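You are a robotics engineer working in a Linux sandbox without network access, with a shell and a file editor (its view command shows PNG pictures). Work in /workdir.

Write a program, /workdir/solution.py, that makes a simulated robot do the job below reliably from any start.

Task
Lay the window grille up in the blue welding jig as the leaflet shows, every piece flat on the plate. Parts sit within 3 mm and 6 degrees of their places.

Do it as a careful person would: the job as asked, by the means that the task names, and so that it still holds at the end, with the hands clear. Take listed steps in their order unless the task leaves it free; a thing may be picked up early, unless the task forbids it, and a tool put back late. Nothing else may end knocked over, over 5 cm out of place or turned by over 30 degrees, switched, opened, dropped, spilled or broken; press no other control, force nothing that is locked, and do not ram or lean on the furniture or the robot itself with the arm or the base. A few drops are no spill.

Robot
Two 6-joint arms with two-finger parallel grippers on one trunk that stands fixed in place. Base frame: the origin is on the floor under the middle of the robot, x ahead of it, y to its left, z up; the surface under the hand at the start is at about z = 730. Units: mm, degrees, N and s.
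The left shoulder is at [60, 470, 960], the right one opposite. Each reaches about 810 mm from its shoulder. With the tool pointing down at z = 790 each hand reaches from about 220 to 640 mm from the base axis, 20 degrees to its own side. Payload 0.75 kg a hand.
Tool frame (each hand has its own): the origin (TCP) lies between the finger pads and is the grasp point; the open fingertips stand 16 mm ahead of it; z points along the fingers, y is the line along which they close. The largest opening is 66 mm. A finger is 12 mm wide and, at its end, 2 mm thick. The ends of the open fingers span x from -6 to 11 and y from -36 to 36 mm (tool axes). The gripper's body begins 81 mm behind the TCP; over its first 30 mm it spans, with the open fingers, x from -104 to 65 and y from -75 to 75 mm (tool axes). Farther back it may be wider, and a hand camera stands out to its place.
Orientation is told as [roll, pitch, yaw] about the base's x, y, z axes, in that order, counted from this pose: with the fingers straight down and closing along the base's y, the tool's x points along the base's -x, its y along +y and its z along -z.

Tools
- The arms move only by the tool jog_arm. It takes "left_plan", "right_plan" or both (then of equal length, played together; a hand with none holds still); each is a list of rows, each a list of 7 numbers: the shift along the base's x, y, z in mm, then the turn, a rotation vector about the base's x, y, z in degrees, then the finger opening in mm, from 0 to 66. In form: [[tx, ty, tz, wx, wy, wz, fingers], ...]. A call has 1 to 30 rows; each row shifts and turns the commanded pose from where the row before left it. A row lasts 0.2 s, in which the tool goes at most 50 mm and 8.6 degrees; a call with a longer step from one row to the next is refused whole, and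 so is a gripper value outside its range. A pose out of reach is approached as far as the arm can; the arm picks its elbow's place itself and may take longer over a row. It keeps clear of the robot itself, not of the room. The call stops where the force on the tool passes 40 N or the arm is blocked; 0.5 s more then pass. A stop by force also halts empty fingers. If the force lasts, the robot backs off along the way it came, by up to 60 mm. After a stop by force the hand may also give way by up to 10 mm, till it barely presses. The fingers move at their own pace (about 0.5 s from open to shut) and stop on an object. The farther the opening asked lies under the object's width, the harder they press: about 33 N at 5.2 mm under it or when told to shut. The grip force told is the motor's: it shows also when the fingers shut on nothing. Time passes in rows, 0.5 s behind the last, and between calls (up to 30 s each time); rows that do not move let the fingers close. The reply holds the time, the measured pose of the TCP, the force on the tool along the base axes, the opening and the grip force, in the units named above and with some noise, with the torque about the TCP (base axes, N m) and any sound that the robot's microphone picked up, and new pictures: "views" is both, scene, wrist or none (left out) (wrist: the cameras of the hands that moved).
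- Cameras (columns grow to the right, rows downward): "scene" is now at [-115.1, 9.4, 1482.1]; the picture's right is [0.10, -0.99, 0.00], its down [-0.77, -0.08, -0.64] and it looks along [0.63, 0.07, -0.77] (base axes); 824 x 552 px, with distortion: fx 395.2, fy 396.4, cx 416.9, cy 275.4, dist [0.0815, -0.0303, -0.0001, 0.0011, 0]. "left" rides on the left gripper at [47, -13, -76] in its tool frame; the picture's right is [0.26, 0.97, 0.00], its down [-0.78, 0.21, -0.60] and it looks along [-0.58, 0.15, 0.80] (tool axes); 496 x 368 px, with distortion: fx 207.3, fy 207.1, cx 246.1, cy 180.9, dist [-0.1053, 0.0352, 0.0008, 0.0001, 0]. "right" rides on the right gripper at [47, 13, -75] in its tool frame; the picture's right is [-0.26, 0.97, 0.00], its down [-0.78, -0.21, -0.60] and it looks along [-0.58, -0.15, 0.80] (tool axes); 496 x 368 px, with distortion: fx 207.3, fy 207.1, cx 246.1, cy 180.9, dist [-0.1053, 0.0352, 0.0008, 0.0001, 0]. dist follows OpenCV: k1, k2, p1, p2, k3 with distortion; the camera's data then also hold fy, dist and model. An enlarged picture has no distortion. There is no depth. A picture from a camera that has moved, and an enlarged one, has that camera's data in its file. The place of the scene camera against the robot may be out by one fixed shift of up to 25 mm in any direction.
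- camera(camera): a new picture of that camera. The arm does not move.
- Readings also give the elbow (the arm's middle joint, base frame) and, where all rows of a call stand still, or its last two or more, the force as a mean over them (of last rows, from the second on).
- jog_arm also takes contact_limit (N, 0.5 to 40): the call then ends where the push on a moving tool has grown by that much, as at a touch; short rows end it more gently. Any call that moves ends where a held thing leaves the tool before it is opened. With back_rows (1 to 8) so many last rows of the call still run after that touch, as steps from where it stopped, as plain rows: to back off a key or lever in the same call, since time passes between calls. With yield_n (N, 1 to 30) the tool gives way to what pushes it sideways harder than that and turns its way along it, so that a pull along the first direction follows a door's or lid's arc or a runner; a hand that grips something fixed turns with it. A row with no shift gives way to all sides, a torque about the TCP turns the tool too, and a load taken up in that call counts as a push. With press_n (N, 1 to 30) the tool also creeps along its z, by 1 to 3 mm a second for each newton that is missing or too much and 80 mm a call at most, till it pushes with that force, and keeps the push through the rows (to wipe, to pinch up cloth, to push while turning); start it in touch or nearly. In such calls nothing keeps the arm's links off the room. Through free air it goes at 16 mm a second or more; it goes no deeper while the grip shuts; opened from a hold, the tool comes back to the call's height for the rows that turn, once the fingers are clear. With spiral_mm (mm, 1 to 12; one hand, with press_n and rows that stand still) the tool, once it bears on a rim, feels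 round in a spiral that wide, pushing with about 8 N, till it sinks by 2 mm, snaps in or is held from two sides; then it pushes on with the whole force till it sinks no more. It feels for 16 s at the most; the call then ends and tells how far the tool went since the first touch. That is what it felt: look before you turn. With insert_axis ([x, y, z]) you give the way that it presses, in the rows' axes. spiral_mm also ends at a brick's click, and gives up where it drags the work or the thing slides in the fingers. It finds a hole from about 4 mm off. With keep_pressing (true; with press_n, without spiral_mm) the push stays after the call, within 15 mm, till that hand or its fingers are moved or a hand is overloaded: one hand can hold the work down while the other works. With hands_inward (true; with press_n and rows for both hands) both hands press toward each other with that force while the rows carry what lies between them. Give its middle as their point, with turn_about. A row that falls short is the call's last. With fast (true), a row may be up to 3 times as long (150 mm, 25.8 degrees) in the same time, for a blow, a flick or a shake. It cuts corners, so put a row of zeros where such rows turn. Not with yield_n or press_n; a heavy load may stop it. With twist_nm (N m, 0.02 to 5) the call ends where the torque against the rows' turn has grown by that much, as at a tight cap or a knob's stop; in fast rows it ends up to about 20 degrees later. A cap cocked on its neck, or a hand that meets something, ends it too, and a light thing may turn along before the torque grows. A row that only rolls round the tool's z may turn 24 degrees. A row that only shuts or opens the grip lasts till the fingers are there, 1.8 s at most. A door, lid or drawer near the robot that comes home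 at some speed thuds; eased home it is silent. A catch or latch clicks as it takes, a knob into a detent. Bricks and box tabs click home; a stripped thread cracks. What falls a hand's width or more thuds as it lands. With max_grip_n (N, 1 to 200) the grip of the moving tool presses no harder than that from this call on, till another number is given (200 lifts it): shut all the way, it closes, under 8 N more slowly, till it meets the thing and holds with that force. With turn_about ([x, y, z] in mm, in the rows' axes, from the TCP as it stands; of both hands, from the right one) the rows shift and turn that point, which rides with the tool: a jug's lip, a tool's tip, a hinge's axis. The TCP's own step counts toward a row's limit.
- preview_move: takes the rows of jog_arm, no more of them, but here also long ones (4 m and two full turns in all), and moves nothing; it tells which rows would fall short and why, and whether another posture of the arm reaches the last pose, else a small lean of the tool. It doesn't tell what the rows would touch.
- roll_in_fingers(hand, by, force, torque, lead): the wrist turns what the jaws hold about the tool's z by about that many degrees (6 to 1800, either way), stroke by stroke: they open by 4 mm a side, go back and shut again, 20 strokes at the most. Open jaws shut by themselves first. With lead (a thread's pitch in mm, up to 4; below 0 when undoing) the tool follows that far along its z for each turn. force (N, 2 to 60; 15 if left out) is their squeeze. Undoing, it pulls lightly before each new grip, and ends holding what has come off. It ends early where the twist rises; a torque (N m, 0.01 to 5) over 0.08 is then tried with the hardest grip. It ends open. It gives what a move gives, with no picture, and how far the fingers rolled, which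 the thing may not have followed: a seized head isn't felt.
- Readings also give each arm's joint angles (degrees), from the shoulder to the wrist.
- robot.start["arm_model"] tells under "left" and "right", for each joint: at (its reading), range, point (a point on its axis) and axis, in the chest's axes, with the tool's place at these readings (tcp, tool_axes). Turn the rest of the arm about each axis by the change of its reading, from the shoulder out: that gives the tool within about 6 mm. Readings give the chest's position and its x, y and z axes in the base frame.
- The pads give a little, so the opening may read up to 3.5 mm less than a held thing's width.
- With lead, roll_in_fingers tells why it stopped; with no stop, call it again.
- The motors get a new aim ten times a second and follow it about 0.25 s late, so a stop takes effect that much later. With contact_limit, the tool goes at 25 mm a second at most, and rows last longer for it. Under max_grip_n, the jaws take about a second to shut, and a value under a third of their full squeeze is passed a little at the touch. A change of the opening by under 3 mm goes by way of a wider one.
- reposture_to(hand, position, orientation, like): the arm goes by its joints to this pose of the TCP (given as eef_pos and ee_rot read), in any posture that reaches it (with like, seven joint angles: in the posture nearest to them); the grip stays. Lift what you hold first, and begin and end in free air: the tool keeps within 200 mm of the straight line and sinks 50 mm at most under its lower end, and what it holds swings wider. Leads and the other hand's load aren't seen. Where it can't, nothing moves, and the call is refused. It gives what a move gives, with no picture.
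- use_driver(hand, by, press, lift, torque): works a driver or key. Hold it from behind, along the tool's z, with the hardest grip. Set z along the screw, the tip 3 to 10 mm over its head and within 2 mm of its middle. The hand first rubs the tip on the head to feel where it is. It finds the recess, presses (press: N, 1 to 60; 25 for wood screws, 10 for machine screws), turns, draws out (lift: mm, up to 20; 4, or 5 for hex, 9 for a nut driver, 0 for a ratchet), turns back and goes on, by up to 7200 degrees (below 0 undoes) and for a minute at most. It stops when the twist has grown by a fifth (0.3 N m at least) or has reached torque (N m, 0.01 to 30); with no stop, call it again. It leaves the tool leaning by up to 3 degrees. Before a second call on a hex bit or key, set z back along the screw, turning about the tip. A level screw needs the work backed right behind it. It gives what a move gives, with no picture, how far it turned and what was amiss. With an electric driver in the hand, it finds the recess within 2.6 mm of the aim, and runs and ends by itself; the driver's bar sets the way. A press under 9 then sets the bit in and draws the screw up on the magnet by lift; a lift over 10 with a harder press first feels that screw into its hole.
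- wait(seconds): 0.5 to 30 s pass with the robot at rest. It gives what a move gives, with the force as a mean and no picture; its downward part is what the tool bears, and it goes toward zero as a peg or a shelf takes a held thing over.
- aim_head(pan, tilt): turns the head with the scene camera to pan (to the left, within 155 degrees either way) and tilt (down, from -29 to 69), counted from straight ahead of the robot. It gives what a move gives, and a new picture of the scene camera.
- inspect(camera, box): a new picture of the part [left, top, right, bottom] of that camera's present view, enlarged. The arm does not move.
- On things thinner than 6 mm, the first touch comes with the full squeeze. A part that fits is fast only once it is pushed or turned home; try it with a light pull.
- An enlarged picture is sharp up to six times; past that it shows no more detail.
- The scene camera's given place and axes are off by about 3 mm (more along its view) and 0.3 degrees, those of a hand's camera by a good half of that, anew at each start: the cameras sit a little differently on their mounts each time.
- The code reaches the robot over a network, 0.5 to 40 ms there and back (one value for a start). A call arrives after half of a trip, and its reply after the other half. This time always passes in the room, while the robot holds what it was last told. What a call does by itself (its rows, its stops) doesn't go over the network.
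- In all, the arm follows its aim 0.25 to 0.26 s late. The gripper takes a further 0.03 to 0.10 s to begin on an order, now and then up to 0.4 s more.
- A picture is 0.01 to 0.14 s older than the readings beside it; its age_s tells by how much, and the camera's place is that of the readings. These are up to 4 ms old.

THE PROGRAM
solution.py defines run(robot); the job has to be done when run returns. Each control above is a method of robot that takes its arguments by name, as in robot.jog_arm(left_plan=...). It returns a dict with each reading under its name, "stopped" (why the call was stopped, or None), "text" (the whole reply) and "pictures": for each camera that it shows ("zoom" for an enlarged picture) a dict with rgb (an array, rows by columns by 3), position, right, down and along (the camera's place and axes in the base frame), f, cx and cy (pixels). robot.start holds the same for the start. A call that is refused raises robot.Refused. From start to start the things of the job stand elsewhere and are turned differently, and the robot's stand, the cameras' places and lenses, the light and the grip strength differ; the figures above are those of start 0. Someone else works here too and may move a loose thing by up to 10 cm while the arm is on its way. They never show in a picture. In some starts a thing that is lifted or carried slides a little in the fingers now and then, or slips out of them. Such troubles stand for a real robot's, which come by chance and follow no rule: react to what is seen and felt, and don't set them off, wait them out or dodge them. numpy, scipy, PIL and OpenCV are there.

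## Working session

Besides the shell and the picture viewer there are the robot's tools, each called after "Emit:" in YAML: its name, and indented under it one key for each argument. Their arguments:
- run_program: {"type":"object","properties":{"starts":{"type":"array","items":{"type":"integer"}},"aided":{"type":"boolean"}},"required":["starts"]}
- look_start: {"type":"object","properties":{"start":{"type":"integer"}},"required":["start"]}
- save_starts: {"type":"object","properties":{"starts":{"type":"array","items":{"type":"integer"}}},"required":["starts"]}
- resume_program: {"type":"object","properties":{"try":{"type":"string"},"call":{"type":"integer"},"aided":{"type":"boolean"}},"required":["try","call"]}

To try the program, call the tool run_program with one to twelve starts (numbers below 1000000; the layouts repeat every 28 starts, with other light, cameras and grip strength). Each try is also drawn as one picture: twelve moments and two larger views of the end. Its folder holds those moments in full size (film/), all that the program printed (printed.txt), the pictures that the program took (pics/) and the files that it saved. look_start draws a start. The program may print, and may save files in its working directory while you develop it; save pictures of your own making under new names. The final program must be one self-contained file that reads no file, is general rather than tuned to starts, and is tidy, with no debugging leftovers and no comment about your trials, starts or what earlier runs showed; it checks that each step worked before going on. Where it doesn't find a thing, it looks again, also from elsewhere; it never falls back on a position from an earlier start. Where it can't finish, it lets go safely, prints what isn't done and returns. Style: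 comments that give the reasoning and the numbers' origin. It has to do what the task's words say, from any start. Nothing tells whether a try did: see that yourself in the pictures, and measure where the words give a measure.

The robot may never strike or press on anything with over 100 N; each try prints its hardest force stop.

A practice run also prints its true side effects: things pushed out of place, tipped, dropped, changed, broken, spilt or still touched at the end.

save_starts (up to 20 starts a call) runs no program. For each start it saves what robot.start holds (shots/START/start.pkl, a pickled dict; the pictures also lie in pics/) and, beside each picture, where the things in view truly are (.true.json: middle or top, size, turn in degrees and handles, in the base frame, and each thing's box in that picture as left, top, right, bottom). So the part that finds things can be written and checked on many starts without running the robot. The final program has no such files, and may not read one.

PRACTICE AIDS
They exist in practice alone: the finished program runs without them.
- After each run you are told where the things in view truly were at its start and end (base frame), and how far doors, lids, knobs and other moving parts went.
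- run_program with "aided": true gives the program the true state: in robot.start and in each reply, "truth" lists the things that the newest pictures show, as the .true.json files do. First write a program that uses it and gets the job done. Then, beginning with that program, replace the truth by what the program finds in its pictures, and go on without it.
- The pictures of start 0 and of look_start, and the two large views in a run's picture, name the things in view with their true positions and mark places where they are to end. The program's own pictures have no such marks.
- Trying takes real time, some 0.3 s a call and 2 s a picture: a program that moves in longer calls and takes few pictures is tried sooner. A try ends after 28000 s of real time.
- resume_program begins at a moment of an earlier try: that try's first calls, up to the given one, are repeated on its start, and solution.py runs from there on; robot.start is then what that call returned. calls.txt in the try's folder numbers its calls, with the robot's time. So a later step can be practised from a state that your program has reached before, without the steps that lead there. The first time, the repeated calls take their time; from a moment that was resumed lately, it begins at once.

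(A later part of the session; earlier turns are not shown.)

```bash
cd /workdir && cat src/40_vision.py src/45_finding.py
```

```text
# ----------------------------------------------------------------------------------------------
# Seeing. Light and colour differ from day to day and the steel mirrors what is round it, so things
# are known by their edges: a model's edges are laid over the picture and moved till they match.
# ----------------------------------------------------------------------------------------------

RANDOM = np.random.default_rng(0)
BINS = 8                     # edge directions that the coarse search tells apart
FAINT = 0.020                # step in log brightness per pixel that counts as half an edge


class View:
    """An undistorted picture, its camera's pose, and what stands in the way in it."""

    def __init__(self, picture, pose, cover=()):
        self.rgb, self.f = picture["rgb"], picture["f"]
        self.centre = np.array([picture["cx"], picture["cy"]])
        self.size = np.array(self.rgb.shape[1::-1])
        self.pose, self.cover = pose, list(cover)
        # Steps in brightness and in two colour differences; the logarithm makes them
        # independent of how strong and how tinted the light is.
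        log = cv2.GaussianBlur(np.log(self.rgb.astype(np.float32) + 14), (0, 0), 0.7)
        mixed = cv2.transform(log, np.array([[0.33, 0.34, 0.33], [0.9, -0.9, 0], [0.4, 0.4, -0.8]]))
        gx, gy = (cv2.Scharr(mixed, -1, *order, scale=1 / 32) for order in ((1, 0), (0, 1)))
        self.tensor = np.dstack([(gx * gx).sum(-1), (gx * gy).sum(-1), (gy * gy).sum(-1)])
        self.thin, self.maps = None, {}

    def pixels(self, points):
        local = carry(inv(self.pose), points)
        return local[..., :2] / np.maximum(local[..., 2:], 1) * self.f + self.centre

    def at_height(self, pixels, z):
        """Where the rays of these pixels meet the height z."""
        rays = np.c_[(pixels - self.centre) / self.f, np.ones(len(pixels))] @ self.pose[:3, :3].T
        return self.pose[:3, 3] + rays * ((z - self.pose[2, 3]) / np.minimum(rays[:, 2], -0.05))[:, None]

    def mute(self, body, pose):
        """Weakens the edges of a known thing till they speak neither for nor against another."""
        mask = np.zeros(self.tensor.shape[:2], np.uint8)
        for pixel in self.pixels(carry(pose, self.marks(body, pose, 1.0)[0])):
            cv2.circle(mask, tuple(np.rint(pixel).astype(int)), 4, 1, -1)
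        excess = (self.tensor[..., 0] + self.tensor[..., 2]) / (0.9 * FAINT) ** 2
        self.tensor /= np.maximum(excess * mask, 1)[..., None]
        self.thin, self.maps = None, {}

    def mute_bare(self):
        """Weakens grain and scratches: from afar, parts and their shadows are darker than the bench."""
        log = np.log(cv2.medianBlur(self.rgb, 3).astype(np.float32) + 14)
        smooth = cv2.morphologyEx(cv2.GaussianBlur(log, (0, 0), 1.5), cv2.MORPH_OPEN, np.ones((5, 5)))
        dark = (cv2.morphologyEx(smooth, cv2.MORPH_CLOSE, np.ones((75, 75))) - log).max(-1)
        dark = cv2.dilate(cv2.erode(dark, np.ones((2, 2))), np.ones((11, 11)))
        self.tensor *= np.clip(dark / 0.14 - 0.8, 0.25, 1)[..., None] ** 2
        self.thin, self.maps = None, {}

    def ridges(self):
        """Edges thinned to one pixel: their strength from 0 to 1, and the angle of their normals."""
        if self.thin is None:
            xx, xy, yy = cv2.split(cv2.GaussianBlur(self.tensor, (0, 0), 0.6))
            step = np.sqrt(np.hypot(xx - yy, 2 * xy))
            xx, xy, yy = cv2.split(cv2.GaussianBlur(self.tensor, (0, 0), 1.3))
            angle = np.arctan2(2 * xy, xx - yy) / 2
            grid = np.indices(step.shape, np.float32)
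            beside = [cv2.remap(step, grid[1] + k * np.cos(angle), grid[0] + k * np.sin(angle), cv2.INTER_LINEAR)
                      for k in (-1, 1)]
            self.thin = (step >= np.maximum(*beside)) * step ** 2 / (step ** 2 + FAINT ** 2), angle
        return self.thin

    def nearness(self, blur):
        """For each direction, a map of how near a strong edge is; it fades by e over blur pixels."""
        if blur not in self.maps:
            strength, angle = self.ridges()
            layers, cross = [], cv2.getStructuringElement(cv2.MORPH_CROSS, (3, 3))
            for k in range(BINS):
                layer = (255 * strength * np.clip(3.6 * np.cos(2 * angle - 2 * np.pi * k / BINS) - 2.2, 0, 1))
                layer = layer.astype(np.uint8)
                for i in range(int(2.5 * blur)):
                    wider = cv2.dilate(layer, cross if i % 2 else None)
                    layer = np.maximum(layer, cv2.convertScaleAbs(wider, alpha=np.exp(-1 / blur)))
                layer[[0, -1]] = layer[:, [0, -1]] = 0            # marks beyond the picture end up here
                layers.append(layer)
            self.maps[blur] = np.array(layers)
        return self.maps[blur]

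    def marks(self, body, pose, spacing):
        """Points on those edges of the body that this view shows, with the edges' directions."""
        eye = carry(inv(pose), self.pose[:3, 3])
        starts, runs, weights = [], [], []
        for shape, place in body:
            a, b, first, second = np.moveaxis(shape.edges @ place[:3, :3].T, 1, 0)
            sight = unit(eye - place[:3, 3] - a)
            first, second = (first * sight).sum(1) > 0, (second * sight).sum(1) > 0
            weight = np.where(first & second, shape.sharp, first | second)
            starts.append(a[weight > 0] + place[:3, 3])
            runs.append((b - a)[weight > 0])
            weights.append(weight[weight > 0])
        starts, runs, weights = map(np.concatenate, (starts, runs, weights))
        # Marks are spread evenly along the edges as the eye sees them, so an edge seen end on has few.
        lengths = weights * norm(np.cross(runs, unit(eye - starts - runs / 2)), axis=1)
        ends = np.cumsum(lengths)
        along = np.arange(spacing / 2, ends[-1], spacing)
        edge = np.searchsorted(ends, along)
        points = starts[edge] + runs[edge] * ((ends[edge] - along) / lengths[edge])[:, None]
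        pixels = self.pixels(carry(pose, points))
        seen = np.flatnonzero(((pixels > 4) & (pixels < self.size - 5)).all(1))
        for things, margin in ((placed(self.cover, inv(pose)), 0.7), (body, -0.12)):
            for shape, place in things:
                back = inv(place)
                seen = seen[~shape.hides(carry(back, points[seen]), carry(back, eye), margin)]
        return points[seen], unit(runs[edge[seen]])

    def match(self, points, tangents, poses, blur):
        """For each of a stack of poses, how near its marks come to like edges, from 0 to 1."""
        local = (inv(self.pose) @ poses).astype(np.float32)
        turned = local[:, :3, :3].swapaxes(1, 2)
        x, y, z = np.moveaxis(points.astype(np.float32) @ turned + local[:, None, :3, 3], -1, 0)
        dx, dy, dz = np.moveaxis(tangents.astype(np.float32) @ turned, -1, 0)
        direction = np.rint(np.arctan2(dx * z - x * dz, y * dz - dy * z) * (BINS / np.pi)).astype(int) % BINS
        scale = self.f / np.maximum(z, 1)
        column = np.clip(x * scale + self.centre[0] + 0.5, 0, self.size[0] - 1).astype(int)
        row = np.clip(y * scale + self.centre[1] + 0.5, 0, self.size[1] - 1).astype(int)
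        return self.nearness(blur)[direction, row, column] @ (shares(tangents) / 255)

    def offsets(self, points, tangents, pose, reach):
        """How far, in mm across each mark, the likeliest edge lies, and how strong it is.

        Also gives how the marks move across themselves with the pose, and a pixel's size there.
        """
        world, tangents = carry(pose, points), tangents @ pose[:3, :3].T
        sight = world - self.pose[:3, 3]
        across = unit(np.cross(sight, tangents))
        pixels = self.pixels(world)
        run = unit(self.pixels(world + 0.1 * tangents) - pixels)
        normal = np.c_[-run[:, 1], run[:, 0]]
        pixel = 0.1 / ((self.pixels(world + 0.1 * across) - pixels) * normal).sum(1)
        width = np.maximum(reach / abs(pixel), 1.0)[:, None]
        steps = np.arange(-np.ceil(4 * width.max()) - 1, np.ceil(4 * width.max()) + 2) / 2
        profile = 0
        for side in (-1.5, 0, 1.5):
            grid = (pixels + side * run)[:, None] + normal[:, None] * steps[:, None]
            profile = profile + cv2.remap(self.tensor, grid.astype(np.float32), None, cv2.INTER_LINEAR) / 3
        xx, xy, yy = np.moveaxis(profile, -1, 0)
        nx, ny = normal[:, :1], normal[:, 1:]
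        step = np.sqrt(np.maximum((xx - yy) * (nx * nx - ny * ny) + 4 * xy * nx * ny, 0))
        step = ndimage.gaussian_filter1d(step, 1.0, axis=1)
        before, here, after = step[:, :-2], step[:, 1:-1], step[:, 2:]
        strength = (here >= before) * (here > after) * here ** 2 / (here ** 2 + FAINT ** 2)
        best = np.argmax(strength * np.exp(-0.5 * (steps[1:-1] / width) ** 2), axis=1)
        before, here, after, strength = (v[np.arange(len(best)), best] for v in (before, here, after, strength))
        found = steps[1:-1][best] + np.clip((after - before) / (2 * here - before - after + 1e-9), -1, 1) / 4
        lever = np.radians(np.cross(world - pose[:3, 3], across))
        return found * pixel, strength, np.c_[across, lever], abs(pixel)


def shares(tangents):
    """Weights that give rare directions more say: a tube's short ends tell it from a mere line."""
    weights = ((tangents @ tangents.T) ** 16).sum(1) ** -0.5
    return weights / weights.sum()


def spread(shifts, turns, frame=None):
    """How uncertain a pose is, in mm and degrees along the axes of frame (else the world's)."""
    axes = np.eye(3) if frame is None else frame[:3, :3]
    return np.kron(np.eye(2), axes) * np.r_[np.broadcast_to(shifts, 3), np.broadcast_to(turns, 3)]


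def scattered(pose, changes):
    """nudged() for many rows of six numbers at once."""
    poses = np.tile(pose, (len(changes), 1, 1))
    poses[:, :3, :3] = Rotation.from_rotvec(changes[:, 3:], degrees=True).as_matrix() @ pose[:3, :3]
    poses[:, :3, 3] += changes[:, :3]
    return poses


class Fit:
    """A body's pose as the views show it, starting from a guess that is uncertain by doubt.

    support is the share of its visible edges that lie on edges of the pictures (of each picture:
    supports), seen their length in mm, and covariance what is left of the doubt.
    """

    def __init__(self, body, guess, doubt, views, search=True):
        self.body, self.guess, self.doubt, self.views = body, guess, doubt, views
        self.spacing = np.clip(max(shape.radius for shape, _ in body) / 18, 1.5, 2.5)
        self.settle(self.search() if search else np.zeros(6))

    def search(self):
        """Tries thousands of poses at random, in ever closer swarms round the best so far."""
        marks = [view.marks(self.body, self.guess, self.spacing) for view in self.views]
        picks = [RANDOM.permutation(len(points))[:140] for points, _ in marks]
        total = sum(map(len, picks))
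        best = np.zeros((1, 6))
        if total < 8:
            return best[0]
        stray = norm(np.r_[self.doubt[:3].ravel(), np.radians(self.doubt[3:].ravel()) * 40]) / 2
        for scale, count in ((1.0, 2500), (0.45, 1200), (0.22, 700), (0.1, 500)):
            tries = best[RANDOM.integers(len(best), size=count)] + scale * RANDOM.normal(size=(count, 6))
            tries = np.r_[best, tries]
            poses = scattered(self.guess, tries @ self.doubt.T)
            score = -0.004 * (tries ** 2).sum(1)
            for view, (points, tangents), pick in zip(self.views, marks, picks):
                if len(pick):
                    pixel = norm(carry(self.guess, points).mean(0) - view.pose[:3, 3]) / view.f
                    blur = min((2, 5, 12), key=lambda b: abs(np.log(b * pixel / (0.55 * scale * stray))))
                    score += view.match(points[pick], tangents[pick], poses, blur) * len(pick) / total
            best = tries[np.argsort(-score)[:count // 60]]
        return best[0]

    def settle(self, state):
        """Weighted least squares on the nearest edges, with an ever shorter reach."""
        for i, reach in enumerate((1.2, 0.8, 0.55, 0.4, 0.3)):
            pose = nudged(self.guess, self.doubt @ state)
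            if i % 2 == 0:
                marks = [view.marks(self.body, pose, self.spacing) for view in self.views]
            normal, pull, hits = np.eye(6), -state, []
            for view, (points, tangents) in zip(self.views, marks):
                if len(points) == 0:
                    hits.append(np.zeros(0))
                    continue
                offset, strength, slope, pixel = view.offsets(points, tangents, pose, reach)
                error = np.hypot(0.2, 0.4 * pixel)
                hit = strength / (1 + (offset / np.maximum(1.3 * reach, 2 * error)) ** 4)
                # Errors go together over some 15 mm of an edge, so so much counts as one reading.
                slope = slope @ self.doubt
                weighted = slope.T * hit * self.spacing / 15 / error ** 2
                normal, pull = normal + weighted @ slope, pull + weighted @ offset
                hits.append(hit)
            state = state + np.linalg.solve(normal, pull)
        self.pose = nudged(self.guess, self.doubt @ state)
        self.covariance = self.doubt @ inv(normal) @ self.doubt.T
        self.supports = [hit @ shares(tangents) if len(hit) else 0 for hit, (_, tangents) in zip(hits, marks)]
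        counts = np.array([len(hit) for hit in hits])
        self.seen, self.support = counts.sum() * self.spacing, counts @ self.supports / max(counts.sum(), 1)
        self.surprise = norm(state)

    def error(self, direction):
        """The standard deviation of the position along a direction."""
        return np.sqrt(direction @ self.covariance[:3, :3] @ direction)


def given_pose(picture):
    """The camera's pose as the picture tells it."""
    pose = shift(*picture["position"])
    pose[:3, :3] = Rotation.from_matrix(np.array([picture[k] for k in ("right", "down", "along")]).T).as_matrix()
    return pose


def stitched(pictures):
    """Enlargements from one camera pose, joined into one wide picture."""
    f = np.mean([p["f"] for p in pictures])
    spans = np.array([(np.array([[0, 0], p["rgb"].shape[1::-1]]) - [p["cx"], p["cy"]]) * f / p["f"] for p in pictures])
    low = spans[:, 0].min(0)
    size = tuple((spans[:, 1].max(0) - low).astype(int))
    total, weights = 0, 0
    for p, span in zip(pictures, spans):
        warp = np.c_[np.eye(2) * f / p["f"], span[0] - low]
        rows, columns = (np.minimum(np.arange(n) + 1, n - np.arange(n)) for n in p["rgb"].shape[:2])
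        weight = cv2.warpAffine(np.minimum.outer(rows, columns).astype(np.float32), warp, size)[..., None] + 1e-4
        total = total + weight * cv2.warpAffine(p["rgb"], warp, size, flags=cv2.INTER_CUBIC,
                                                borderMode=cv2.BORDER_REPLICATE)
        weights = weights + weight
    return dict(pictures[0], rgb=(total / weights).astype(np.uint8), f=f, cx=-low[0], cy=-low[1])


# ----------------------------------------------------------------------------------------------
# Finding the jig, the board and the parts with no guess to start from.
# ----------------------------------------------------------------------------------------------

LYING = spread((3, 3, 0.3), (0.2, 0.2, 2))            # doubt of a part that lies flat on a known level
LEANING = spread((3, 3, 2), 3)


def within_reach(points):
    """The arms reach 810 mm; what lies beyond, like the leaflet's drawings, is no part of the job."""
    return np.min([norm(points[:, :2] - shoulder[:2], axis=1) for shoulder in SHOULDERS.values()], 0) < 810


def levelled(pose, z):
    return shift(pose[0, 3], pose[1, 3], z) @ turn(z=heading(pose))


def flat_poses(x, y, z, yaw):
    poses = np.tile(np.eye(4), (len(x), 1, 1))
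    poses[:, :3, :3] = about(2, yaw)
    poses[:, 0, 3], poses[:, 1, 3], poses[:, 2, 3] = x, y, z
    return poses


def rough_jig(view, z):
    """The jig from its blue plate. Its apparent size tells its height if z is only roughly known."""
    log = cv2.GaussianBlur(np.log(view.rgb.astype(np.float32) + 14), (0, 0), 2)
    blue = log[..., 2] - log[..., 0]
    # Halfway between the bluest hundredth of the picture and its greyer parts, whatever the cast.
    mask = blue > np.percentile(blue, [75, 99]).mean()
    count, labels, stats, _ = cv2.connectedComponentsWithStats(mask.astype(np.uint8))
    if count < 2:
        return None
    pixels = np.argwhere(labels == 1 + np.argmax(stats[1:, cv2.CC_STAT_AREA]))[:, ::-1]
    outline = cv2.convexHull(pixels.astype(np.float32))[:, 0]
    for _ in range(3):
        (x, y), (a, b), angle = cv2.minAreaRect(view.at_height(outline, z)[:, :2].astype(np.float32))
        # The plate's near face shows below its top and adds some 9 mm.
        z = view.pose[2, 3] - (view.pose[2, 3] - z) * (290 + 250 + 9) / (a + b)
    return shift(x + 4, y, z) @ turn(z=angle + 90 * (b > a))


def guesses(view, body, rest, lying, count, region=None):
    """Likely poses of a body, best first, with their scores.

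    Each guess puts a random point of the body's top outline on a random edge pixel, turned to
    run along that edge. lying is how the body is turned over, and rest(poses) lays a stack of
    level poses down on whatever is under them.
    """
    strength, angle = view.ridges()
    rows, columns = np.nonzero(strength > 0.55)
    pixels, angle = np.c_[columns, rows].astype(float), angle[rows, columns]
    if region is not None:
        inside = region(pixels)
        pixels, angle = pixels[inside], angle[inside]
    if len(pixels) == 0:
        return np.zeros((0, 4, 4)), np.zeros(0)
    pick = RANDOM.integers(len(pixels), size=count)
    pixels, run = pixels[pick], np.c_[-np.sin(angle[pick]), np.cos(angle[pick])]
    edges = body[0][0].edges[:, :2] @ lying[:3, :3].T
    edges = edges[edges[..., 2].min(1) > edges[..., 2].max() - 0.1]
    lengths = norm(edges[:, 1] - edges[:, 0], axis=1)
    edges = edges[RANDOM.choice(len(edges), count, p=lengths / lengths.sum())]
    along = edges[:, 1] - edges[:, 0]
    anchor = edges[:, 0] + along * RANDOM.random((count, 1))
    yaw = 180 * RANDOM.integers(2, size=count) - np.degrees(np.arctan2(along[:, 1], along[:, 0]))
    height, middle = rest(np.eye(4)[None])[0, 2, 3], None
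    for _ in range(3):
        spot = view.at_height(pixels, height)
        if middle is None:
            way = view.at_height(pixels + run, height) - spot
            yaw = yaw + np.degrees(np.arctan2(way[:, 1], way[:, 0]))
            middle = spot - (about(2, yaw) @ anchor[..., None])[..., 0]
        else:
            middle = middle + spot - reached
        poses = rest(flat_poses(middle[:, 0], middle[:, 1], 0, yaw))
        reached = carry(poses, anchor[:, None])[:, 0]
        height = reached[:, 2]
    poses = poses @ lying
    # What shows of the body depends on the side it is seen from, so guesses are scored in groups.
    eye = carry(inv(poses), view.pose[None, :3, 3])[:, 0]
    group = np.rint(unit(eye) * 2.5) @ [1, 7, 49]
    scores = np.zeros(count)
    spacing = max(shape.radius for shape, _ in body) / 8 + 2.5
    for key in np.unique(group):
        members = np.flatnonzero(group == key)
        typical = members[np.argmin(norm(view.pixels(poses[members, :3, 3]) - view.size / 2, axis=1))]
        points, tangents = view.marks(body, poses[typical], spacing)
        if len(points) > 8:
            scores[members] = view.match(points, tangents, poses[members], 5)
    order = np.argsort(-scores)
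    return poses[order], scores[order]


def distinct(poses, count, apart):
    """The first poses of a stack that lie apart by so much along and across themselves."""
    chosen = []
    while len(poses) and len(chosen) < count:
        chosen.append(poses[0])
        offset = poses[:, :3, 3] - poses[0, :3, 3]
        along = offset @ poses[0, :3, 0]
        poses = poses[(abs(along) > apart[0]) | (norm(offset, axis=1) ** 2 - along ** 2 > apart[1] ** 2)]
    return chosen


def resting(board, points):
    """Lays level poses of a part down: on the board, on the table, or leaning on the board's edge."""
    foot = points[ConvexHull(points[:, :2]).vertices] * [1, 1, 0]
    foot = foot[::max(1, len(foot) // 12)]

    def rest(poses):
        local = inv(board) @ poses
        local[:, 2, 3] = 10
        middle = local[:, :2, 3]
        axis = np.argmax(abs(middle) - BOARD_HALF, axis=1)
        out = np.eye(3)[axis] * np.sign(middle[np.arange(len(axis)), axis])[:, None]
        beyond = (carry(local, foot) * out[:, None]).sum(-1) - BOARD_HALF[axis, None]
        on_table = beyond.min(1) > 0
        # Tipped, a part's middle swings outward, so it stays tipped even from 4 mm inside the edge.
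        tipped = ~on_table & (beyond.mean(1) > RANDOM.uniform(-4, 0, len(axis))) & (beyond.max(1) > 18)
        angle = tipped * np.arcsin(SLAB / np.maximum(beyond.max(1), 18))
        hinge = np.tile(np.eye(4), (len(axis), 1, 1))
        hinge[:, :3, :3] = Rotation.from_rotvec(np.cross([0, 0, 1], out) * angle[:, None]).as_matrix()
        edge = out * BOARD_HALF[axis, None]
        hinge[:, :3, 3] = edge - (hinge[:, :3, :3] @ edge[..., None])[..., 0]
        local[:, 2, 3] -= SLAB * on_table
        return board @ hinge @ local
    return rest


def overlap(first, first_pose, second, second_pose):
    """Whether two parts would be in each other's room, by more than the errors of seeing."""
    hulls = [cv2.convexHull(carry(pose, kind.shape.points)[:, :2].astype(np.float32))
             for kind, pose in ((first, first_pose), (second, second_pose))]
    return (abs(first_pose[2, 3] - second_pose[2, 3]) < 15
            and cv2.intersectConvexConvex(*hulls)[0] > 0.22 * min(map(cv2.contourArea, hulls)))


def worth(fit):
    """Edge found counts for a sighting and edge missed against it, so a part beats a piece of itself."""
    return (fit.support - 0.45) * fit.seen


def sightings(view, kind, board, region):
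    """Fits of one kind of part wherever it might lie on the board or the table."""
    fits = []
    for lying in [np.eye(4)] + [turn(x=90), turn(x=-90)] * kind.is_mitred:
        rest = resting(board, carry(lying, kind.shape.points))
        poses, scores = guesses(view, kind.body, rest, lying, 25000 if kind.is_round else 60000, region)
        poses = poses[(scores > 0.42) & within_reach(poses[:, :3, 3])]
        level = abs(poses[:, 2, :3]).max(1) > 0.9999
        # Near the board's edge a level and a leaning guess can look alike, so both get their chance.
        for some, count, doubt in ((poses[level], 10, LYING), (poses[~level], 5, LEANING)):
            for pose in distinct(some, count, (max(kind.shape.radius * 0.7, 14), 14)):
                fits.append(Fit(kind.body, pose, doubt, [view]))
    return fits


def find_parts(view, board, wanted, region, taken):
    """The best sightings that overlap neither each other nor what is taken, as many of a kind as wanted."""
    options = [(kind, fit) for kind in KINDS if wanted[kind] for fit in sightings(view, kind, board, region)
               if fit.support > 0.52]
    found = []
    for kind, fit in sorted(options, key=lambda option: -worth(option[1])):
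        if (sum(other is kind for other, _ in found) < wanted[kind]
                and not any(overlap(kind, fit.pose, *other) for other in taken + [(k, f.pose) for k, f in found])):
            found.append((kind, fit))
    return found


def find_bench(view, table_z):
    """The jig and the board. Also sets the view's camera level, which its given pose is not quite."""
    guess = rough_jig(view, table_z + 2 * SLAB)
    if guess is None:
        return None
    fits = [Fit(JIG, guess @ turn(z=angle), spread((5, 5, 8), (0.4, 0.4, 1.5)), [view]) for angle in (0, 90)]
    fit = max(fits, key=lambda fit: fit.support)
    if fit.support < 0.5:
        return None
    jig = fit.pose
    poses, _ = guesses(view, BOARD, lambda poses: shift(z=jig[2, 3] - SLAB) @ poses, np.eye(4), 30000)
    poses = poses[(abs(carry(inv(poses), jig[None, :3, 3])[:, 0, :2]) < BOARD_HALF).all(1)]
    fits = [Fit(BOARD, pose, spread((4, 4, 2), (0.3, 0.3, 0.7)), [view]) for pose in distinct(poses, 5, (12, 8))]
    if not fits or max(map(worth, fits)) < 100:
        return None
    board = max(fits, key=worth).pose
    for _ in range(2):
        # Jig and board as one body span most of the picture and fix the camera's tilt and height well.
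        jig, board = levelled(jig, jig[2, 3]), levelled(board, jig[2, 3] - SLAB)
        both = Fit(JIG + placed(BOARD, inv(jig) @ board), jig, spread(4, 0.4), [view], search=False).pose
        view.pose = levelled(both, both[2, 3]) @ inv(both) @ view.pose
        board = levelled(levelled(both, 0) @ inv(jig) @ board, both[2, 3] - SLAB)
        flat = spread((2, 2, 0.01), (0.01, 0.01, 0.3))
        jig = Fit(JIG, levelled(both, both[2, 3]), flat, [view], search=False).pose
        board = Fit(BOARD, board, flat, [view], search=False).pose
    return jig, board


class Head:
    """The scene camera. It stays in one pose, and that pose defines the world."""

    def __init__(self, robot, pan, tilt_down):
        self.robot = robot
        lens = robot.aim_head(pan=pan, tilt=tilt_down)["pictures"]["scene"]
        self.told = self.pose = given_pose(lens)
        self.size = np.array(lens["rgb"].shape[1::-1])
        self.f, self.centre, self.bulge = lens["f"], np.array([lens["cx"], lens["cy"]]), lens.get("dist", (0, 0))[:2]

    def span(self, points):
        """The corners of the box that holds these points in the camera's own, distorted picture."""
        local = carry(inv(self.told), points)
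        flat = local[:, :2] / local[:, 2:]
        square_radius = np.minimum((flat ** 2).sum(1, keepdims=True), 2.5)
        pixels = flat * (1 + square_radius * (self.bulge[0] + square_radius * self.bulge[1])) * self.f + self.centre
        return pixels.min(0), pixels.max(0)

    def enlarged(self, middle, size):
        corner = np.clip(middle - size / 2, 0, self.size - size)
        return self.robot.inspect(camera="scene", box=[int(v) for v in (*corner, *corner + size)])["pictures"]["zoom"]

    def look(self, points, cover):
        """A view round these points; it is sharp up to six times."""
        low, high = self.span(points)
        share = np.clip(((high - low + 16) / self.size).max(), 1 / 6, 1)
        return View(self.enlarged((low + high) / 2, self.size * share), self.pose, cover)

    def survey(self):
        """All of the bench that the arms can reach, in six overlapping enlargements."""
        low, high = self.span(corners((220, 840), (-650, 620), [740]))
        size = self.size * min(max((high - low) / self.size / (2.8, 1.9)), 1)
        middles = itertools.product(*(np.linspace(low[k] + size[k] / 2, high[k] - size[k] / 2, 3 - k) for k in (0, 1)))
        return View(stitched([self.enlarged(np.array(middle), size) for middle in middles]), self.pose)
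```

```bash
cd /workdir && cat src/50_arm.py src/55_planning.py
```

```text
# ----------------------------------------------------------------------------------------------
# An arm. Its readings are some degrees off, so it learns its errors from pictures of the jig, and
# its joints stick, so its commands are given ahead of where it is to go.
# ----------------------------------------------------------------------------------------------

class Trouble(Exception):
    """A step did not go as planned, and the bench has to be looked at again."""


# A joint comes to rest SAG + BAND short of its command when it was rising, and SAG - BAND when it
# was falling. Both were measured by moving each joint to and fro; the shoulder's grow with the
# reach and are given for half a metre.
SAG = np.array([0, -1.42, -0.52, -0.1, 0, 0.05])
BAND = np.array([0.28, 0.9, 0.42, 0.15, 0.15, 0.2])
# How large the errors may be: six joint zeros and the shoulder's flex for each metre of reach, in
# degrees, and the scene camera's shift against the robot in mm.
ERRORS = np.array([1.5, 1.5, 1.5, 2.5, 2.5, 2.5, 2.0, 10, 10, 12])
HAND_BOX = [70, 0, 426, 264]             # the part of a hand's picture that lies round the fingertips
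OPEN = 66.0


def reach_of(q):
    """How far out from the shoulder the wrist stands, in metres."""
    return (UPPER_ARM * np.sin(np.radians(q[..., 1])) + FOREARM * np.sin(np.radians(q[..., 1] + q[..., 2]))) / 1000


def friction(q):
    """SAG and BAND in a posture."""
    return np.array([SAG, BAND]) * [1, 2 * reach_of(q), 1, 1, 1, 1]


def about_point(doubt, point, pose):
    """A doubt whose turns are about this point, as the doubt of the pose."""
    lever = np.eye(6)
    lever[:3, 3:] = np.radians(np.cross(np.eye(3), pose[:3, 3] - point)).T
    return lever @ doubt


class Arm:
    def __init__(self, robot, side):
        self.robot, self.side = robot, side
        self.errors, self.covariance = np.zeros(len(ERRORS)), np.diag(ERRORS ** 2)
        self.read(robot.start)
        self.told_mount = self.mount = inv(self.reading) @ given_pose(robot.start["pictures"][side])
        self.command, self.opening, self.slack = None, OPEN, np.zeros(6)
        self.astray = True                   # whether the command is only roughly known, as after a stop
        self.part = self.grasp = None        # what the hand holds, and the tool's pose in that part's frame

    def read(self, reply):
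        self.reading = shift(*reply[self.side + "_eef_pos"])
        angles = Rotation.from_euler("xyz", reply[self.side + "_ee_rot"], degrees=True)
        self.reading[:3, :3] = angles.as_matrix() @ DOWN[:3, :3]
        self.width, self.angles = reply[self.side + "_gripper_width"], list(reply[self.side + "_joint angles"])

    # ---- Where the arm is

    @property
    def q(self):
        return joints(self.side, self.reading)

    @property
    def pose(self):
        return self.truly(self.q)

    @staticmethod
    def bent(q, errors):
        """How far the joints truly lie from the angles q that they read."""
        return errors[:6] + np.multiply.outer(reach_of(q) - 0.5, errors[6] * np.eye(6)[1])

    def truly(self, q, errors=None):
        """The tool's pose, in the scene camera's world, when the joints read q."""
        errors = self.errors if errors is None else errors
        return shift(*errors[7:]) @ forward(self.side, q + self.bent(q, errors))

    def solve(self, poses):
        """The reverse of truly()."""
        q = joints(self.side, shift(*-self.errors[7:]) @ poses)
        return np.where(q[..., 2:3] > 0, q - self.bent(q - self.errors[:6], self.errors), q)

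    def body(self):
        """Forearm and hand, for what they hide."""
        q = self.q
        upper = turn(z=q[0]) @ turn(y=q[1])
        elbow = shift(*(SHOULDERS[self.side] + self.errors[7:])) @ upper @ shift(z=UPPER_ARM) @ turn(y=q[2] - 90)
        return [(LINK, elbow)] + placed(finger_body(self.width) + [(PALM, np.eye(4))], self.pose)

    # ---- What its camera shows

    def picture(self):
        picture = self.robot.inspect(camera=self.side, box=HAND_BOX)["pictures"]["zoom"]
        self.reading = given_pose(picture) @ inv(self.told_mount)          # the arm creeps while it waits
        return picture

    def view(self, picture, q):
        tool = self.truly(q)
        view = View(picture, tool @ self.mount, placed(finger_body(self.width), tool))
        view.q = q
        return view

    def look(self):
        picture = self.picture()
        return self.view(picture, self.q)

    def fit_mount(self, pictures):
        """The camera's place on the hand, which is told up to 3 mm wrong, from the open fingers.

        The fingers are what stays dark in all of several pictures.
        """
        grey = cv2.GaussianBlur(np.max([p["rgb"].mean(2) for p in pictures], 0), (0, 0), 0.7).astype(np.uint8)
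        level = cv2.threshold(grey, 0, 255, cv2.THRESH_OTSU)[0]
        outline = np.dstack([100 + 100 * np.clip(2 * grey.astype(float) / level - 1.5, 0, 1)] * 3)
        view = View(dict(pictures[0], rgb=outline), self.told_mount)
        fit = Fit(finger_body(OPEN, BLADES), np.eye(4), spread(2, 0.03), [view])
        if fit.support > 0.45:
            self.mount = inv(fit.pose) @ self.told_mount

    def slopes(self, q, pose):
        """How each error moves the pose at which the camera shows a thing."""
        told = self.truly(q)
        return np.array([gap(pose, told @ inv(self.truly(q, self.errors + 0.01 * step)) @ pose)
                         for step in np.eye(len(ERRORS))]).T / 0.01

    def doubt(self, q, pose):
        """How far from its pose the camera may show a thing; 0.8 mm and 0.12 degrees cannot be learnt."""
        slopes, play = self.slopes(q, pose), about_point(spread(0.8, 0.12), self.truly(q)[:3, 3], pose)
        return np.linalg.cholesky(slopes @ self.covariance @ slopes.T + play @ play.T)

    def learn(self, view, body, pose):
        """Corrects the errors by a view of a body whose pose is known, as a Kalman filter does.

        Gives the body's pose as this arm now sees it, or None if the view does not show it.
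        """
        doubt = self.doubt(view.q, pose)
        fit = Fit(body, pose, doubt, [view])
        for _ in range(12 if norm(doubt[:3]) > 8 else 1):
            if fit.support > 0.62:
                break
            other = Fit(body, nudged(pose, 0.8 * doubt @ RANDOM.normal(size=6)), 0.6 * doubt, [view])
            other = Fit(body, other.pose, 0.5 * doubt, [view], search=False)
            fit = max(fit, other, key=worth)
        if fit.support < 0.5 or fit.seen < 100:
            return None
        before = doubt @ doubt.T
        gain = self.covariance @ self.slopes(view.q, pose).T @ inv(before)
        local = inv(view.pose) @ fit.pose
        self.errors = self.errors + gain @ gap(pose, fit.pose)
        self.covariance = self.covariance - gain @ (before - fit.covariance) @ gain.T
        moved = self.truly(view.q) @ self.mount @ inv(view.pose)
        view.pose, view.cover = moved @ view.pose, placed(view.cover, moved)
        return view.pose @ local

    # ---- How it moves

    def rows(self, path, afresh=False):
        """Rows that take the joints through a path of angles.

        A joint that goes on its way keeps the lag it has now, and one that turns back is first led
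        across its band. After a touch or over a long way the present lag means nothing: afresh.
        """
        last, rows = self.q, []
        lag = joints(self.side, self.command) - last
        sag, band = friction(last)
        if afresh:
            self.slack = np.clip(lag - sag, -band, band)
        extra = 0 if afresh else lag - sag - self.slack
        for q in path:
            sag, band = friction(q)
            self.slack, last = np.clip(self.slack + 12 * (q - last), -band, band), q
            step = gap(self.command, forward(self.side, q + sag + self.slack + extra))
            count = int(max(norm(step[:3]) / 48, norm(step[3:]) / 8.2)) + 1
            step = np.r_[(step[:3] / count).round(1), (step[3:] / count).round(2)]     # as the robot rounds them
            for _ in range(count):
                rows.append([*step.tolist(), self.opening])
                self.command = nudged(self.command, step)
        return rows

    def line(self, *goals, pace=6):
        """Joint angles along straight ways through poses, at pace mm or a third as many degrees a row."""
        poses = []
        for start, goal in zip((self.pose,) + goals, goals):
            way = gap(start, goal)
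            count = int(max(norm(way[:3]), 3 * norm(way[3:])) / pace) + 1
            poses += [*scattered(start, np.outer(np.arange(1, count + 1) / count, way))] + [goal] * (len(goals) > 1)
        path = self.solve(np.array(poses))
        if leeway(path[-1]) < -8:
            raise Trouble("a pose is out of reach")
        return path

    def slide(self, *goals, pace=6):
        """A short, fine move. A shoulder that turns back loses its way by some millimetres, so where
        it would have to rise by a trifle it stays, and the other joints make up for it."""
        path = self.line(*goals, pace=pace)
        rise = np.maximum.accumulate(np.r_[self.q[1], path[:, 1]])[1:] - path[:, 1]
        if self.slack[1] > 0 and 0 < rise.max() < 0.8:
            tip = self.truly(path[-1] + np.r_[np.zeros((1, 6)), 0.01 * np.eye(6)]) @ shift(*TIP)
            effects = np.array([gap(tip[0], pose) * [1, 1, 0.5, 1, 1, 2] for pose in tip[1:]]).T
            amends = np.linalg.lstsq(np.delete(effects, 1, 1), -effects[:, 1], rcond=None)[0]
            path += np.outer(rise, np.insert(amends, 1, 1))
        play({self: self.rows(path)})

    def miss(self, goal):
        """What the fingertips still lack to a pose."""
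        return gap(self.pose @ shift(*TIP), goal @ shift(*TIP))

    def home_in(self, goal, lowest):
        """Comes over a pose exactly, in steps that each sink a little, down to lowest mm over it."""
        for _ in range(5):
            miss = self.miss(goal)
            if norm(miss[:2]) < 0.7 and norm(miss[3:]) < 0.8:
                break
            self.slide(shift(z=max(-miss[2] - 3, lowest)) @ goal)

    def sink(self, goal):
        """Comes down on a pose. A long move ends some millimetres astray, so a short one follows it."""
        if self.miss(goal)[2] < -8:
            self.slide(shift(z=5) @ goal)
        self.slide(goal, pace=3)

    def lowest(self, poses):
        """The height of the lowest point of hand and load at each pose."""
        points = np.concatenate([carry(place, shape.points) for shape, place in finger_body(OPEN)] + [PALM.points])
        if self.part is not None:
            points = np.r_[points, carry(inv(self.grasp), self.part.kind.shape.points)]
        return carry(poses, points)[..., 2].min(-1)

    def over(self, pose, z):
        """The pose raised till nothing of hand and load lies below z."""
        return shift(z=max(z - self.lowest(pose), 0)) @ pose

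    def rise(self, z):
        """Straight up. The shoulder's band is crossed first, or the elbow would dip the hand."""
        goal = self.over(self.pose, z)
        if goal[2, 3] > self.pose[2, 3] + 6:
            play({self: self.rows(np.r_[[self.q - 0.15 * np.eye(6)[1]], self.line(goal, pace=12)], afresh=True)})

    def travel(self, goal, z):
        """Goes joint by joint to a pose, with hand and load above z till it comes down on it."""
        self.rise(z)
        top = self.over(shift(z=12) @ goal, z)
        start, end = self.q, self.solve(top)
        if leeway(end) < -8:
            raise Trouble("a pose is out of reach")
        # At 20 degrees a second, with a soft start and end, a load does not swing in the fingers.
        share = np.linspace(0, 1, int(abs(end - start).max() / 4) + 4)[1:]
        share = share - np.sin(2 * np.pi * share) / (4 * np.pi)
        poses = self.truly(start + np.outer(share, end - start))
        poses[:, 2, 3] += np.maximum(z - self.lowest(poses), 0)
        down = scattered(top, np.outer([0, 0.4, 0.7, 1, 1], gap(top, goal)))
        play({self: self.rows(self.solve(np.r_[poses, down]), afresh=True)})

    def fingers(self, opening):
        """Opens or shuts the hand in three steps, so that it does not flick a part away."""
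        steps = np.linspace(np.clip(self.width, 0, OPEN), opening, 4)[1:].round(1)
        self.opening = float(steps[-1])
        play({self: [[0] * 6 + [float(step)] for step in steps]})

    def take_command(self, pose):
        """Goes to a pose as the robot reads it. That is the one way to know the command for sure."""
        angles = Rotation.from_matrix(pose[:3, :3] @ DOWN[:3, :3].T).as_euler("xyz", degrees=True).round(1)
        self.command, self.astray = shift(*pose[:3, 3].round(1)), False
        self.command[:3, :3] = Rotation.from_euler("xyz", angles, degrees=True).as_matrix() @ DOWN[:3, :3]
        self.read(self.robot.reposture_to(hand=self.side, position=self.command[:3, 3].tolist(),
                                          orientation=angles.tolist(), like=self.angles))


def play(plans):
    """Runs the rows of one arm, or of both together."""
    length = max(map(len, plans.values()))
    plans = {arm: rows + [[0] * 6 + [arm.opening]] * (length - len(rows)) for arm, rows in plans.items()}
    for i in range(0, length, 30):
        reply = next(iter(plans)).robot.jog_arm(
            views="none", **{arm.side + "_plan": rows[i:i + 30] for arm, rows in plans.items()})
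        for arm in plans:
            arm.read(reply)
        if reply["stopped"]:
            for arm in plans:
                arm.command, arm.astray = forward(arm.side, arm.q + friction(arm.q)[0]), True
            raise Trouble("the arm was stopped: " + str(reply["stopped"]))


# ----------------------------------------------------------------------------------------------
# Planning: where each part belongs, how it can be held, and what hand and arm can get at.
# ----------------------------------------------------------------------------------------------

class Part:
    def __init__(self, kind, pose):
        self.kind, self.pose = kind, kind.upright(pose)
        self.failures = 0

    @property
    def on_side(self):
        """Whether it has to be turned over before it fits."""
        return tilt(self.pose) > 45


def dipped(place, way, angle):
    """The pose tilted so that the side toward this direction is the lower one."""
    return nudged(place, np.r_[0, 0, 0, angle * np.cross([0, 0, 1], way)])


class Slot:
    """A part's place in the jig's frame, and the ways into it, each a row of poses.

    The arm is good to 1.5 mm and the slots leave 0.5 mm, so the jig itself has to guide the part.
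    """

    def __init__(self, kind, x, y, yaw, sides):
        self.kind, self.place = kind, shift(x, y, 10) @ turn(z=yaw)
        self.ways = np.array([self.way(unit(np.array([*side, 0.0]))) for side in sides])
        # A part that stands no farther off the plate is past the pins' tops or the tubes' round edges.
        self.depth = 5.5 if kind.is_tube else 17

    def way(self, side):
        if self.kind is LONG:
            # Down over the chamfers of the blocks, which lead it in.
            steps = [(1.5, 16, 0), (1.5, 9, 0), (1.5, 1, 0)]
        elif self.kind is SHORT:
            # Outside its place the gap between the mitres is wider. It dips into the gap there, just
            # over the blocks, and as it comes in the mitres centre it.
            steps = [(5, 24, 0), (5, 15, 0), (1.8, 13.5, 0), (1.5, 1, 0)]
        elif self.kind is BAR:
            # One end goes in first and is pushed up to the frame, so that the other end passes too.
            steps = [(-3, 19.5, 4.5), (3, 18.5, 4.5), (2.5, 14.5, 0), (0.5, 13.5, 0), (0.5, 1, 0)]
        else:
            # Likewise a ring: its low side is pushed into the corner, and it is levelled there,
            # 8 mm deep, where the fingers are still clear of the tubes. It drops the rest.
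            steps = [(-3.5, 19.5, 12), (3.5, 18, 12), (2.5, 12.5, 0), (0, 12, 0)]
        return [shift(*(along * side + [0, 0, up])) @ dipped(self.place, side, angle) for along, up, angle in steps]

    def misfit(self, jig, pose):
        """How far a part is from its place, in mm, in degrees, and in mm that it stands off the plate."""
        local = inv(jig @ self.place) @ self.kind.upright(pose)
        turned = 0 if self.kind.is_round else min(abs(heading(local @ spin)) for spin in self.kind.spins)
        return norm(local[:2, 3]), turned, carry(local, self.kind.shape.points)[:, 2].max() - 10

    def holds(self, jig, part):
        """The task allows 3 mm and 6 degrees; the rest is kept back for the errors of seeing."""
        return part.kind is self.kind and np.all(np.less(self.misfit(jig, part.pose), (2.5, 5, 1.8)))


# The leaflet's picture from above, with the places measured between the jig's pins and blocks.
SLOTS = ([Slot(LONG, 0, j * 89.5, 90 - j * 90, [(0, j)]) for j in (-1, 1)]
         + [Slot(SHORT, i * 109.8, 0, -i * 90, [(i, 0)]) for i in (-1, 1)]
         + [Slot(BAR, i * 36.56, 0, 90, [(0, -1), (0, 1)]) for i in (-1, 1)]
         + [Slot(SQUARE, i * 73.15, 0, 45, [(-1, 0), (1, 0)]) for i in (-1, 1)]
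         + [Slot(HOOP, i * 73.15, j * 53, 0, [(-1, j), (1, j)]) for i, j in SIGNS]
         + [Slot(OVAL, 0, j * 39.7, 90, [(-1, j), (1, j)]) for j in (-1, 1)])


class Grasps:
    """The ways to hold a kind of part, as poses of the tool in the part's frame.

    Far parts need a slanting hand. A lean about the closing line leaves the part as it lies; a roll
    across it, a pinch on a ring's wall or a hold off the middle is only good for fetching it nearer.
    Only plain grasps can lay a part in the jig.
    """

    def __init__(self, kind):
        if kind.is_tube:
            sites = [(shift(x) @ turn(z=yaw), 20, x == 0, abs(x) / 8) for x in (0, -20, 20, -40, 40) for yaw in (0, 180)]
        else:
            a, b = kind.shape.points[:, :2].max(0) - 1
            angles = np.radians(np.arange(0, 180, 22.5) if kind is OVAL else [90])
            sites = [(np.eye(4), kind.width, True, 0)] + [
                (shift(a * np.cos(t), b * np.sin(t))
                 @ turn(z=yaw + np.degrees(np.arctan2(a * np.sin(t), b * np.cos(t)))), 2, False, 4)
                for t in angles for yaw in (-90, 90)]
        table = []
        for (site, width, plain, cost), lean, roll in itertools.product(sites, range(-25, 46, 5), range(-30, 31, 5)):
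            if roll and width > 20:
                continue
            sine, cosine = np.sin(np.radians(roll)), np.cos(np.radians(roll))
            corner = 5 * abs(np.sin(np.radians(lean)))             # how much lower a tip's corner is than its middle
            if roll:
                # The lower finger stands 3 mm from the part and just off the floor; the upper one
                # has to pass the part's far edge by 5 mm and to reach some way down behind it.
                low = 2 + corner
                opening = (width + 3) * cosine + (20 - low) * abs(sine) + 5
                tip = np.array([0, np.sign(roll) * (opening / 2 * cosine - width / 2 - 3),
                                low - 10 + opening / 2 * abs(sine)])
                behind = (20 - low) * cosine - (width + 3) * abs(sine) + corner
                holds = [(tip, opening, 3 + (roll / 12) ** 2 + 12 / behind)] * bool(behind > 3)
            else:
                depths = ((13, 0), (8, 1)) if kind.is_tube else ((12, 0), (7.5, 0.3))
                holds = [(np.array([0, 0, 10 - depth]), min(width + room, OPEN), extra + more)
                         for depth, extra in depths for room, more in ((15, 0), (8, 3))]
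            for tip, opening, extra in holds:
                pose = site @ shift(*tip) @ turn(x=roll) @ turn(y=-lean) @ DOWN @ shift(*-TIP)
                # With the hand's camera low the view is poor, and the hand is near the bench.
                table.append((pose, opening, width, plain and not roll, cost + extra + ((lean + 5) / 28) ** 2))
        self.poses, self.openings, self.widths, self.plain, self.costs = map(np.array, zip(*table))


GRASPS = {kind: Grasps(kind) for kind in KINDS}


def strain(q):
    """What a posture costs: one near a limit leaves no room to correct, and beyond it is none."""
    room = leeway(q)
    return np.where(room > 0, (np.maximum(38 - q[..., 2], 0) / 13) ** 2 + 1 / (0.3 + 0.5 * abs(room)), np.inf)


def blade_points():
    """Points all over the last 31 mm of one finger, close enough not to miss a ring's wall."""
    tip, root = np.array(FINGER_SECTIONS[:2], float)
    return np.array([[x, y, z] for share in (0, 0.1, 0.2, 0.3, 0.45, 0.6, 0.8, 1)
                     for z, x0, x1, y0, y1 in [tip + share * (root - tip)]
                     for x in np.linspace(x0, x1, 4) for y in (y0, y1)])


class Ground:
    """The height of the bench and of all that lies on it, for each square millimetre."""

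    CORNER = np.array([100, -750])
    BLADE = blade_points()
    BULK = np.concatenate([a + np.outer(np.linspace(0, 1, 7), b - a) for a, b, _, _ in PALM.edges
                           if min(a[2], b[2]) > -90])

    def __init__(self, jig, board, parts):
        self.table = board[2, 3] - SLAB
        self.heights = np.full((850, 1500), self.table, np.float32)
        self.heights[:70] += 130                                   # the robot's own platform
        things = placed(BOARD, board) + placed(JIG, jig) + [(part.kind.shape, part.pose) for part in parts]
        for solid in sorted((carry(pose, s) for shape, pose in things for s in shape.solids), key=lambda s: s[:, 2].max()):
            self.paint(solid, solid[:, 2].max())
        self.widened = {}

    def paint(self, points, z):
        outline = cv2.convexHull(np.rint(8 * (points[:, 1::-1] - self.CORNER[::-1])).astype(np.int32))
        cv2.fillConvexPoly(self.heights, outline, float(z), shift=3)

    def under(self, points, margin):
        """The greatest height within a margin of each point."""
        if margin not in self.widened:
            disc = cv2.getStructuringElement(cv2.MORPH_ELLIPSE, (2 * margin + 1,) * 2)
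            self.widened[margin] = cv2.dilate(self.heights, disc)
        cells = np.clip(np.rint(points[..., :2] - self.CORNER), 0, np.array(self.heights.shape) - 1).astype(int)
        return self.widened[margin][cells[..., 0], cells[..., 1]]

    def admits(self, tools, openings, margin=2):
        """Whether a hand that comes straight down to each of these poses stays clear of everything."""
        blades = self.BLADE + np.multiply.outer(np.broadcast_to(openings, len(tools)), [[0, 0.5, 0]])
        blades = carry(tools, np.concatenate([blades, blades * [1, -1, 1]], 1))
        bulk = carry(tools, self.BULK)
        return ((blades[..., 2] > self.under(blades, margin) + 1).all(1)
                & (bulk[..., 2] > self.under(bulk, 12) + 5).all(1))


def cheapest(costs, check):
    """The index of the lowest cost that passes a dearer check, or None."""
    order = np.argsort(costs, axis=None)[:np.isfinite(costs).sum()]
    for i in range(0, len(order), 200):
        index = np.unravel_index(order[i:i + 200], costs.shape)
        passed = np.flatnonzero(check(*index))
        if len(passed):
            return tuple(k[passed[0]] for k in index)
    return None


def laying_costs(arm, slot, jig, grasps, ground, eye):
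    """What it costs to lay a part in a slot, for each of its spins, the slot's ways and these grasps."""
    tools = (jig @ slot.ways)[None, :, :, None] @ (slot.kind.spins[:, None] @ grasps)[:, None, None]
    costs = strain(arm.solve(tools)).max(2)
    # Levelling swings the wrist away from the low side. Toward the shoulder, that would turn it back.
    outward = unit(tools[:, :, 0, :, :2, 3] - SHOULDERS[arm.side][:2])
    sides = unit((jig @ slot.ways)[:, 1, :2, 3] - (jig @ slot.ways)[:, 0, :2, 3] + 1e-6)
    costs += 1.5 * np.maximum((outward * sides[:, None]).sum(-1), 0) * (not slot.kind.is_mitred)
    if slot.kind.is_tube:
        # Only the scene camera, at eye, can tell where a tube's ends are.
        ends = carry(inv(grasps), corners(np.array([-1, 1]) * (slot.kind.shape.radius - 8), [0], [10]))
        eyes = np.repeat(carry(inv(tools[:, :, 0]), eye[None]), 2, -2)
        hidden = PALM.hides(np.broadcast_to(ends, eyes.shape).reshape(-1, 3), eyes.reshape(-1, 3), 0)
        costs += 2.5 * hidden.reshape(*costs.shape, 2).all(-1)
    index = np.nonzero(np.isfinite(costs))
    for step, room in ((1, 0), (-1, 8)):
        clear = ground.admits(tools[:, :, step][index], slot.kind.width + room, 1)
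        costs[tuple(k[~clear] for k in index)] = np.inf
    return costs


def holding_frame(part):
    """The part's frame, or for a tube on its side the one that a quarter turn sets upright."""
    frames = part.pose @ np.array([turn(x=angle) for angle in (0, 90, -90)[:3 if part.kind.is_tube else 1]])
    return frames[np.argmax(frames[:, 2, 2])]


def best_pick(arm, part, ground, onward):
    """The cheapest grasp of a part, given what each will cost later: cost, its number, the tool's pose."""
    grasps = GRASPS[part.kind]
    tools = holding_frame(part) @ part.kind.spins[:, None] @ grasps.poses
    costs = strain(arm.solve(tools)) + grasps.costs + onward
    # What has failed is not tried again in just the same way.
    costs = costs + min(part.failures, 3) * 2 * RANDOM.random(costs.shape)
    index = cheapest(costs, lambda spin, grasp: ground.admits(tools[spin, grasp], grasps.openings[grasp]))
    return (np.inf, None, None) if index is None else (costs[index], index[1], tools[index])


def free_spots(kind, ground, board, jig, count):
    """Random level poses where a part would lie steady and touch nothing, and what each costs."""
    # The table is known to reach at least 110 mm in front of the board and as far as its ends.
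    places = np.r_[RANDOM.uniform((262, board[1, 3] - 430), (640, board[1, 3] + 430), (9000, 2)),
                   carry(jig, RANDOM.uniform(-70, 70, (5000, 3)))[:, :2]]
    poses = flat_poses(*places.T, 0, heading(jig) + 15 * RANDOM.integers(24, size=len(places)))
    a, b = kind.shape.points[:, :2].max(0)
    grid = corners(np.linspace(-a, a, int(a / 4) + 2), np.linspace(-b, b, int(b / 4) + 2), [0])
    points = carry(poses, grid[norm(grid[:, :2] / (a, b), axis=1) < (1.05 if kind in (HOOP, OVAL) else 2)])
    level = ground.under(poses[:, :3, 3], 0)
    feet = carry(poses, corners((-0.7 * a, 0.7 * a), (-b - 4, b + 4), [0]))
    good = ((ground.under(points, 6).max(1) < level + 1) & (ground.under(feet, 0).min(1) > level - 1)
            & (level < jig[2, 3] + 1) & (points[..., 0].min(1) > 250) & (abs(points[..., 1] - board[1, 3]).max(1) < 480))
    poses[:, 2, 3] = level + 10
    costs = 1.5 * (ground.under(points, 20).max(1) > level + 1) + 1.0 * (level > jig[2, 3] - 1)
    chosen = np.flatnonzero(good)
    chosen = chosen[RANDOM.permutation(len(chosen))[:count]]
    return poses[chosen], costs[chosen]
```

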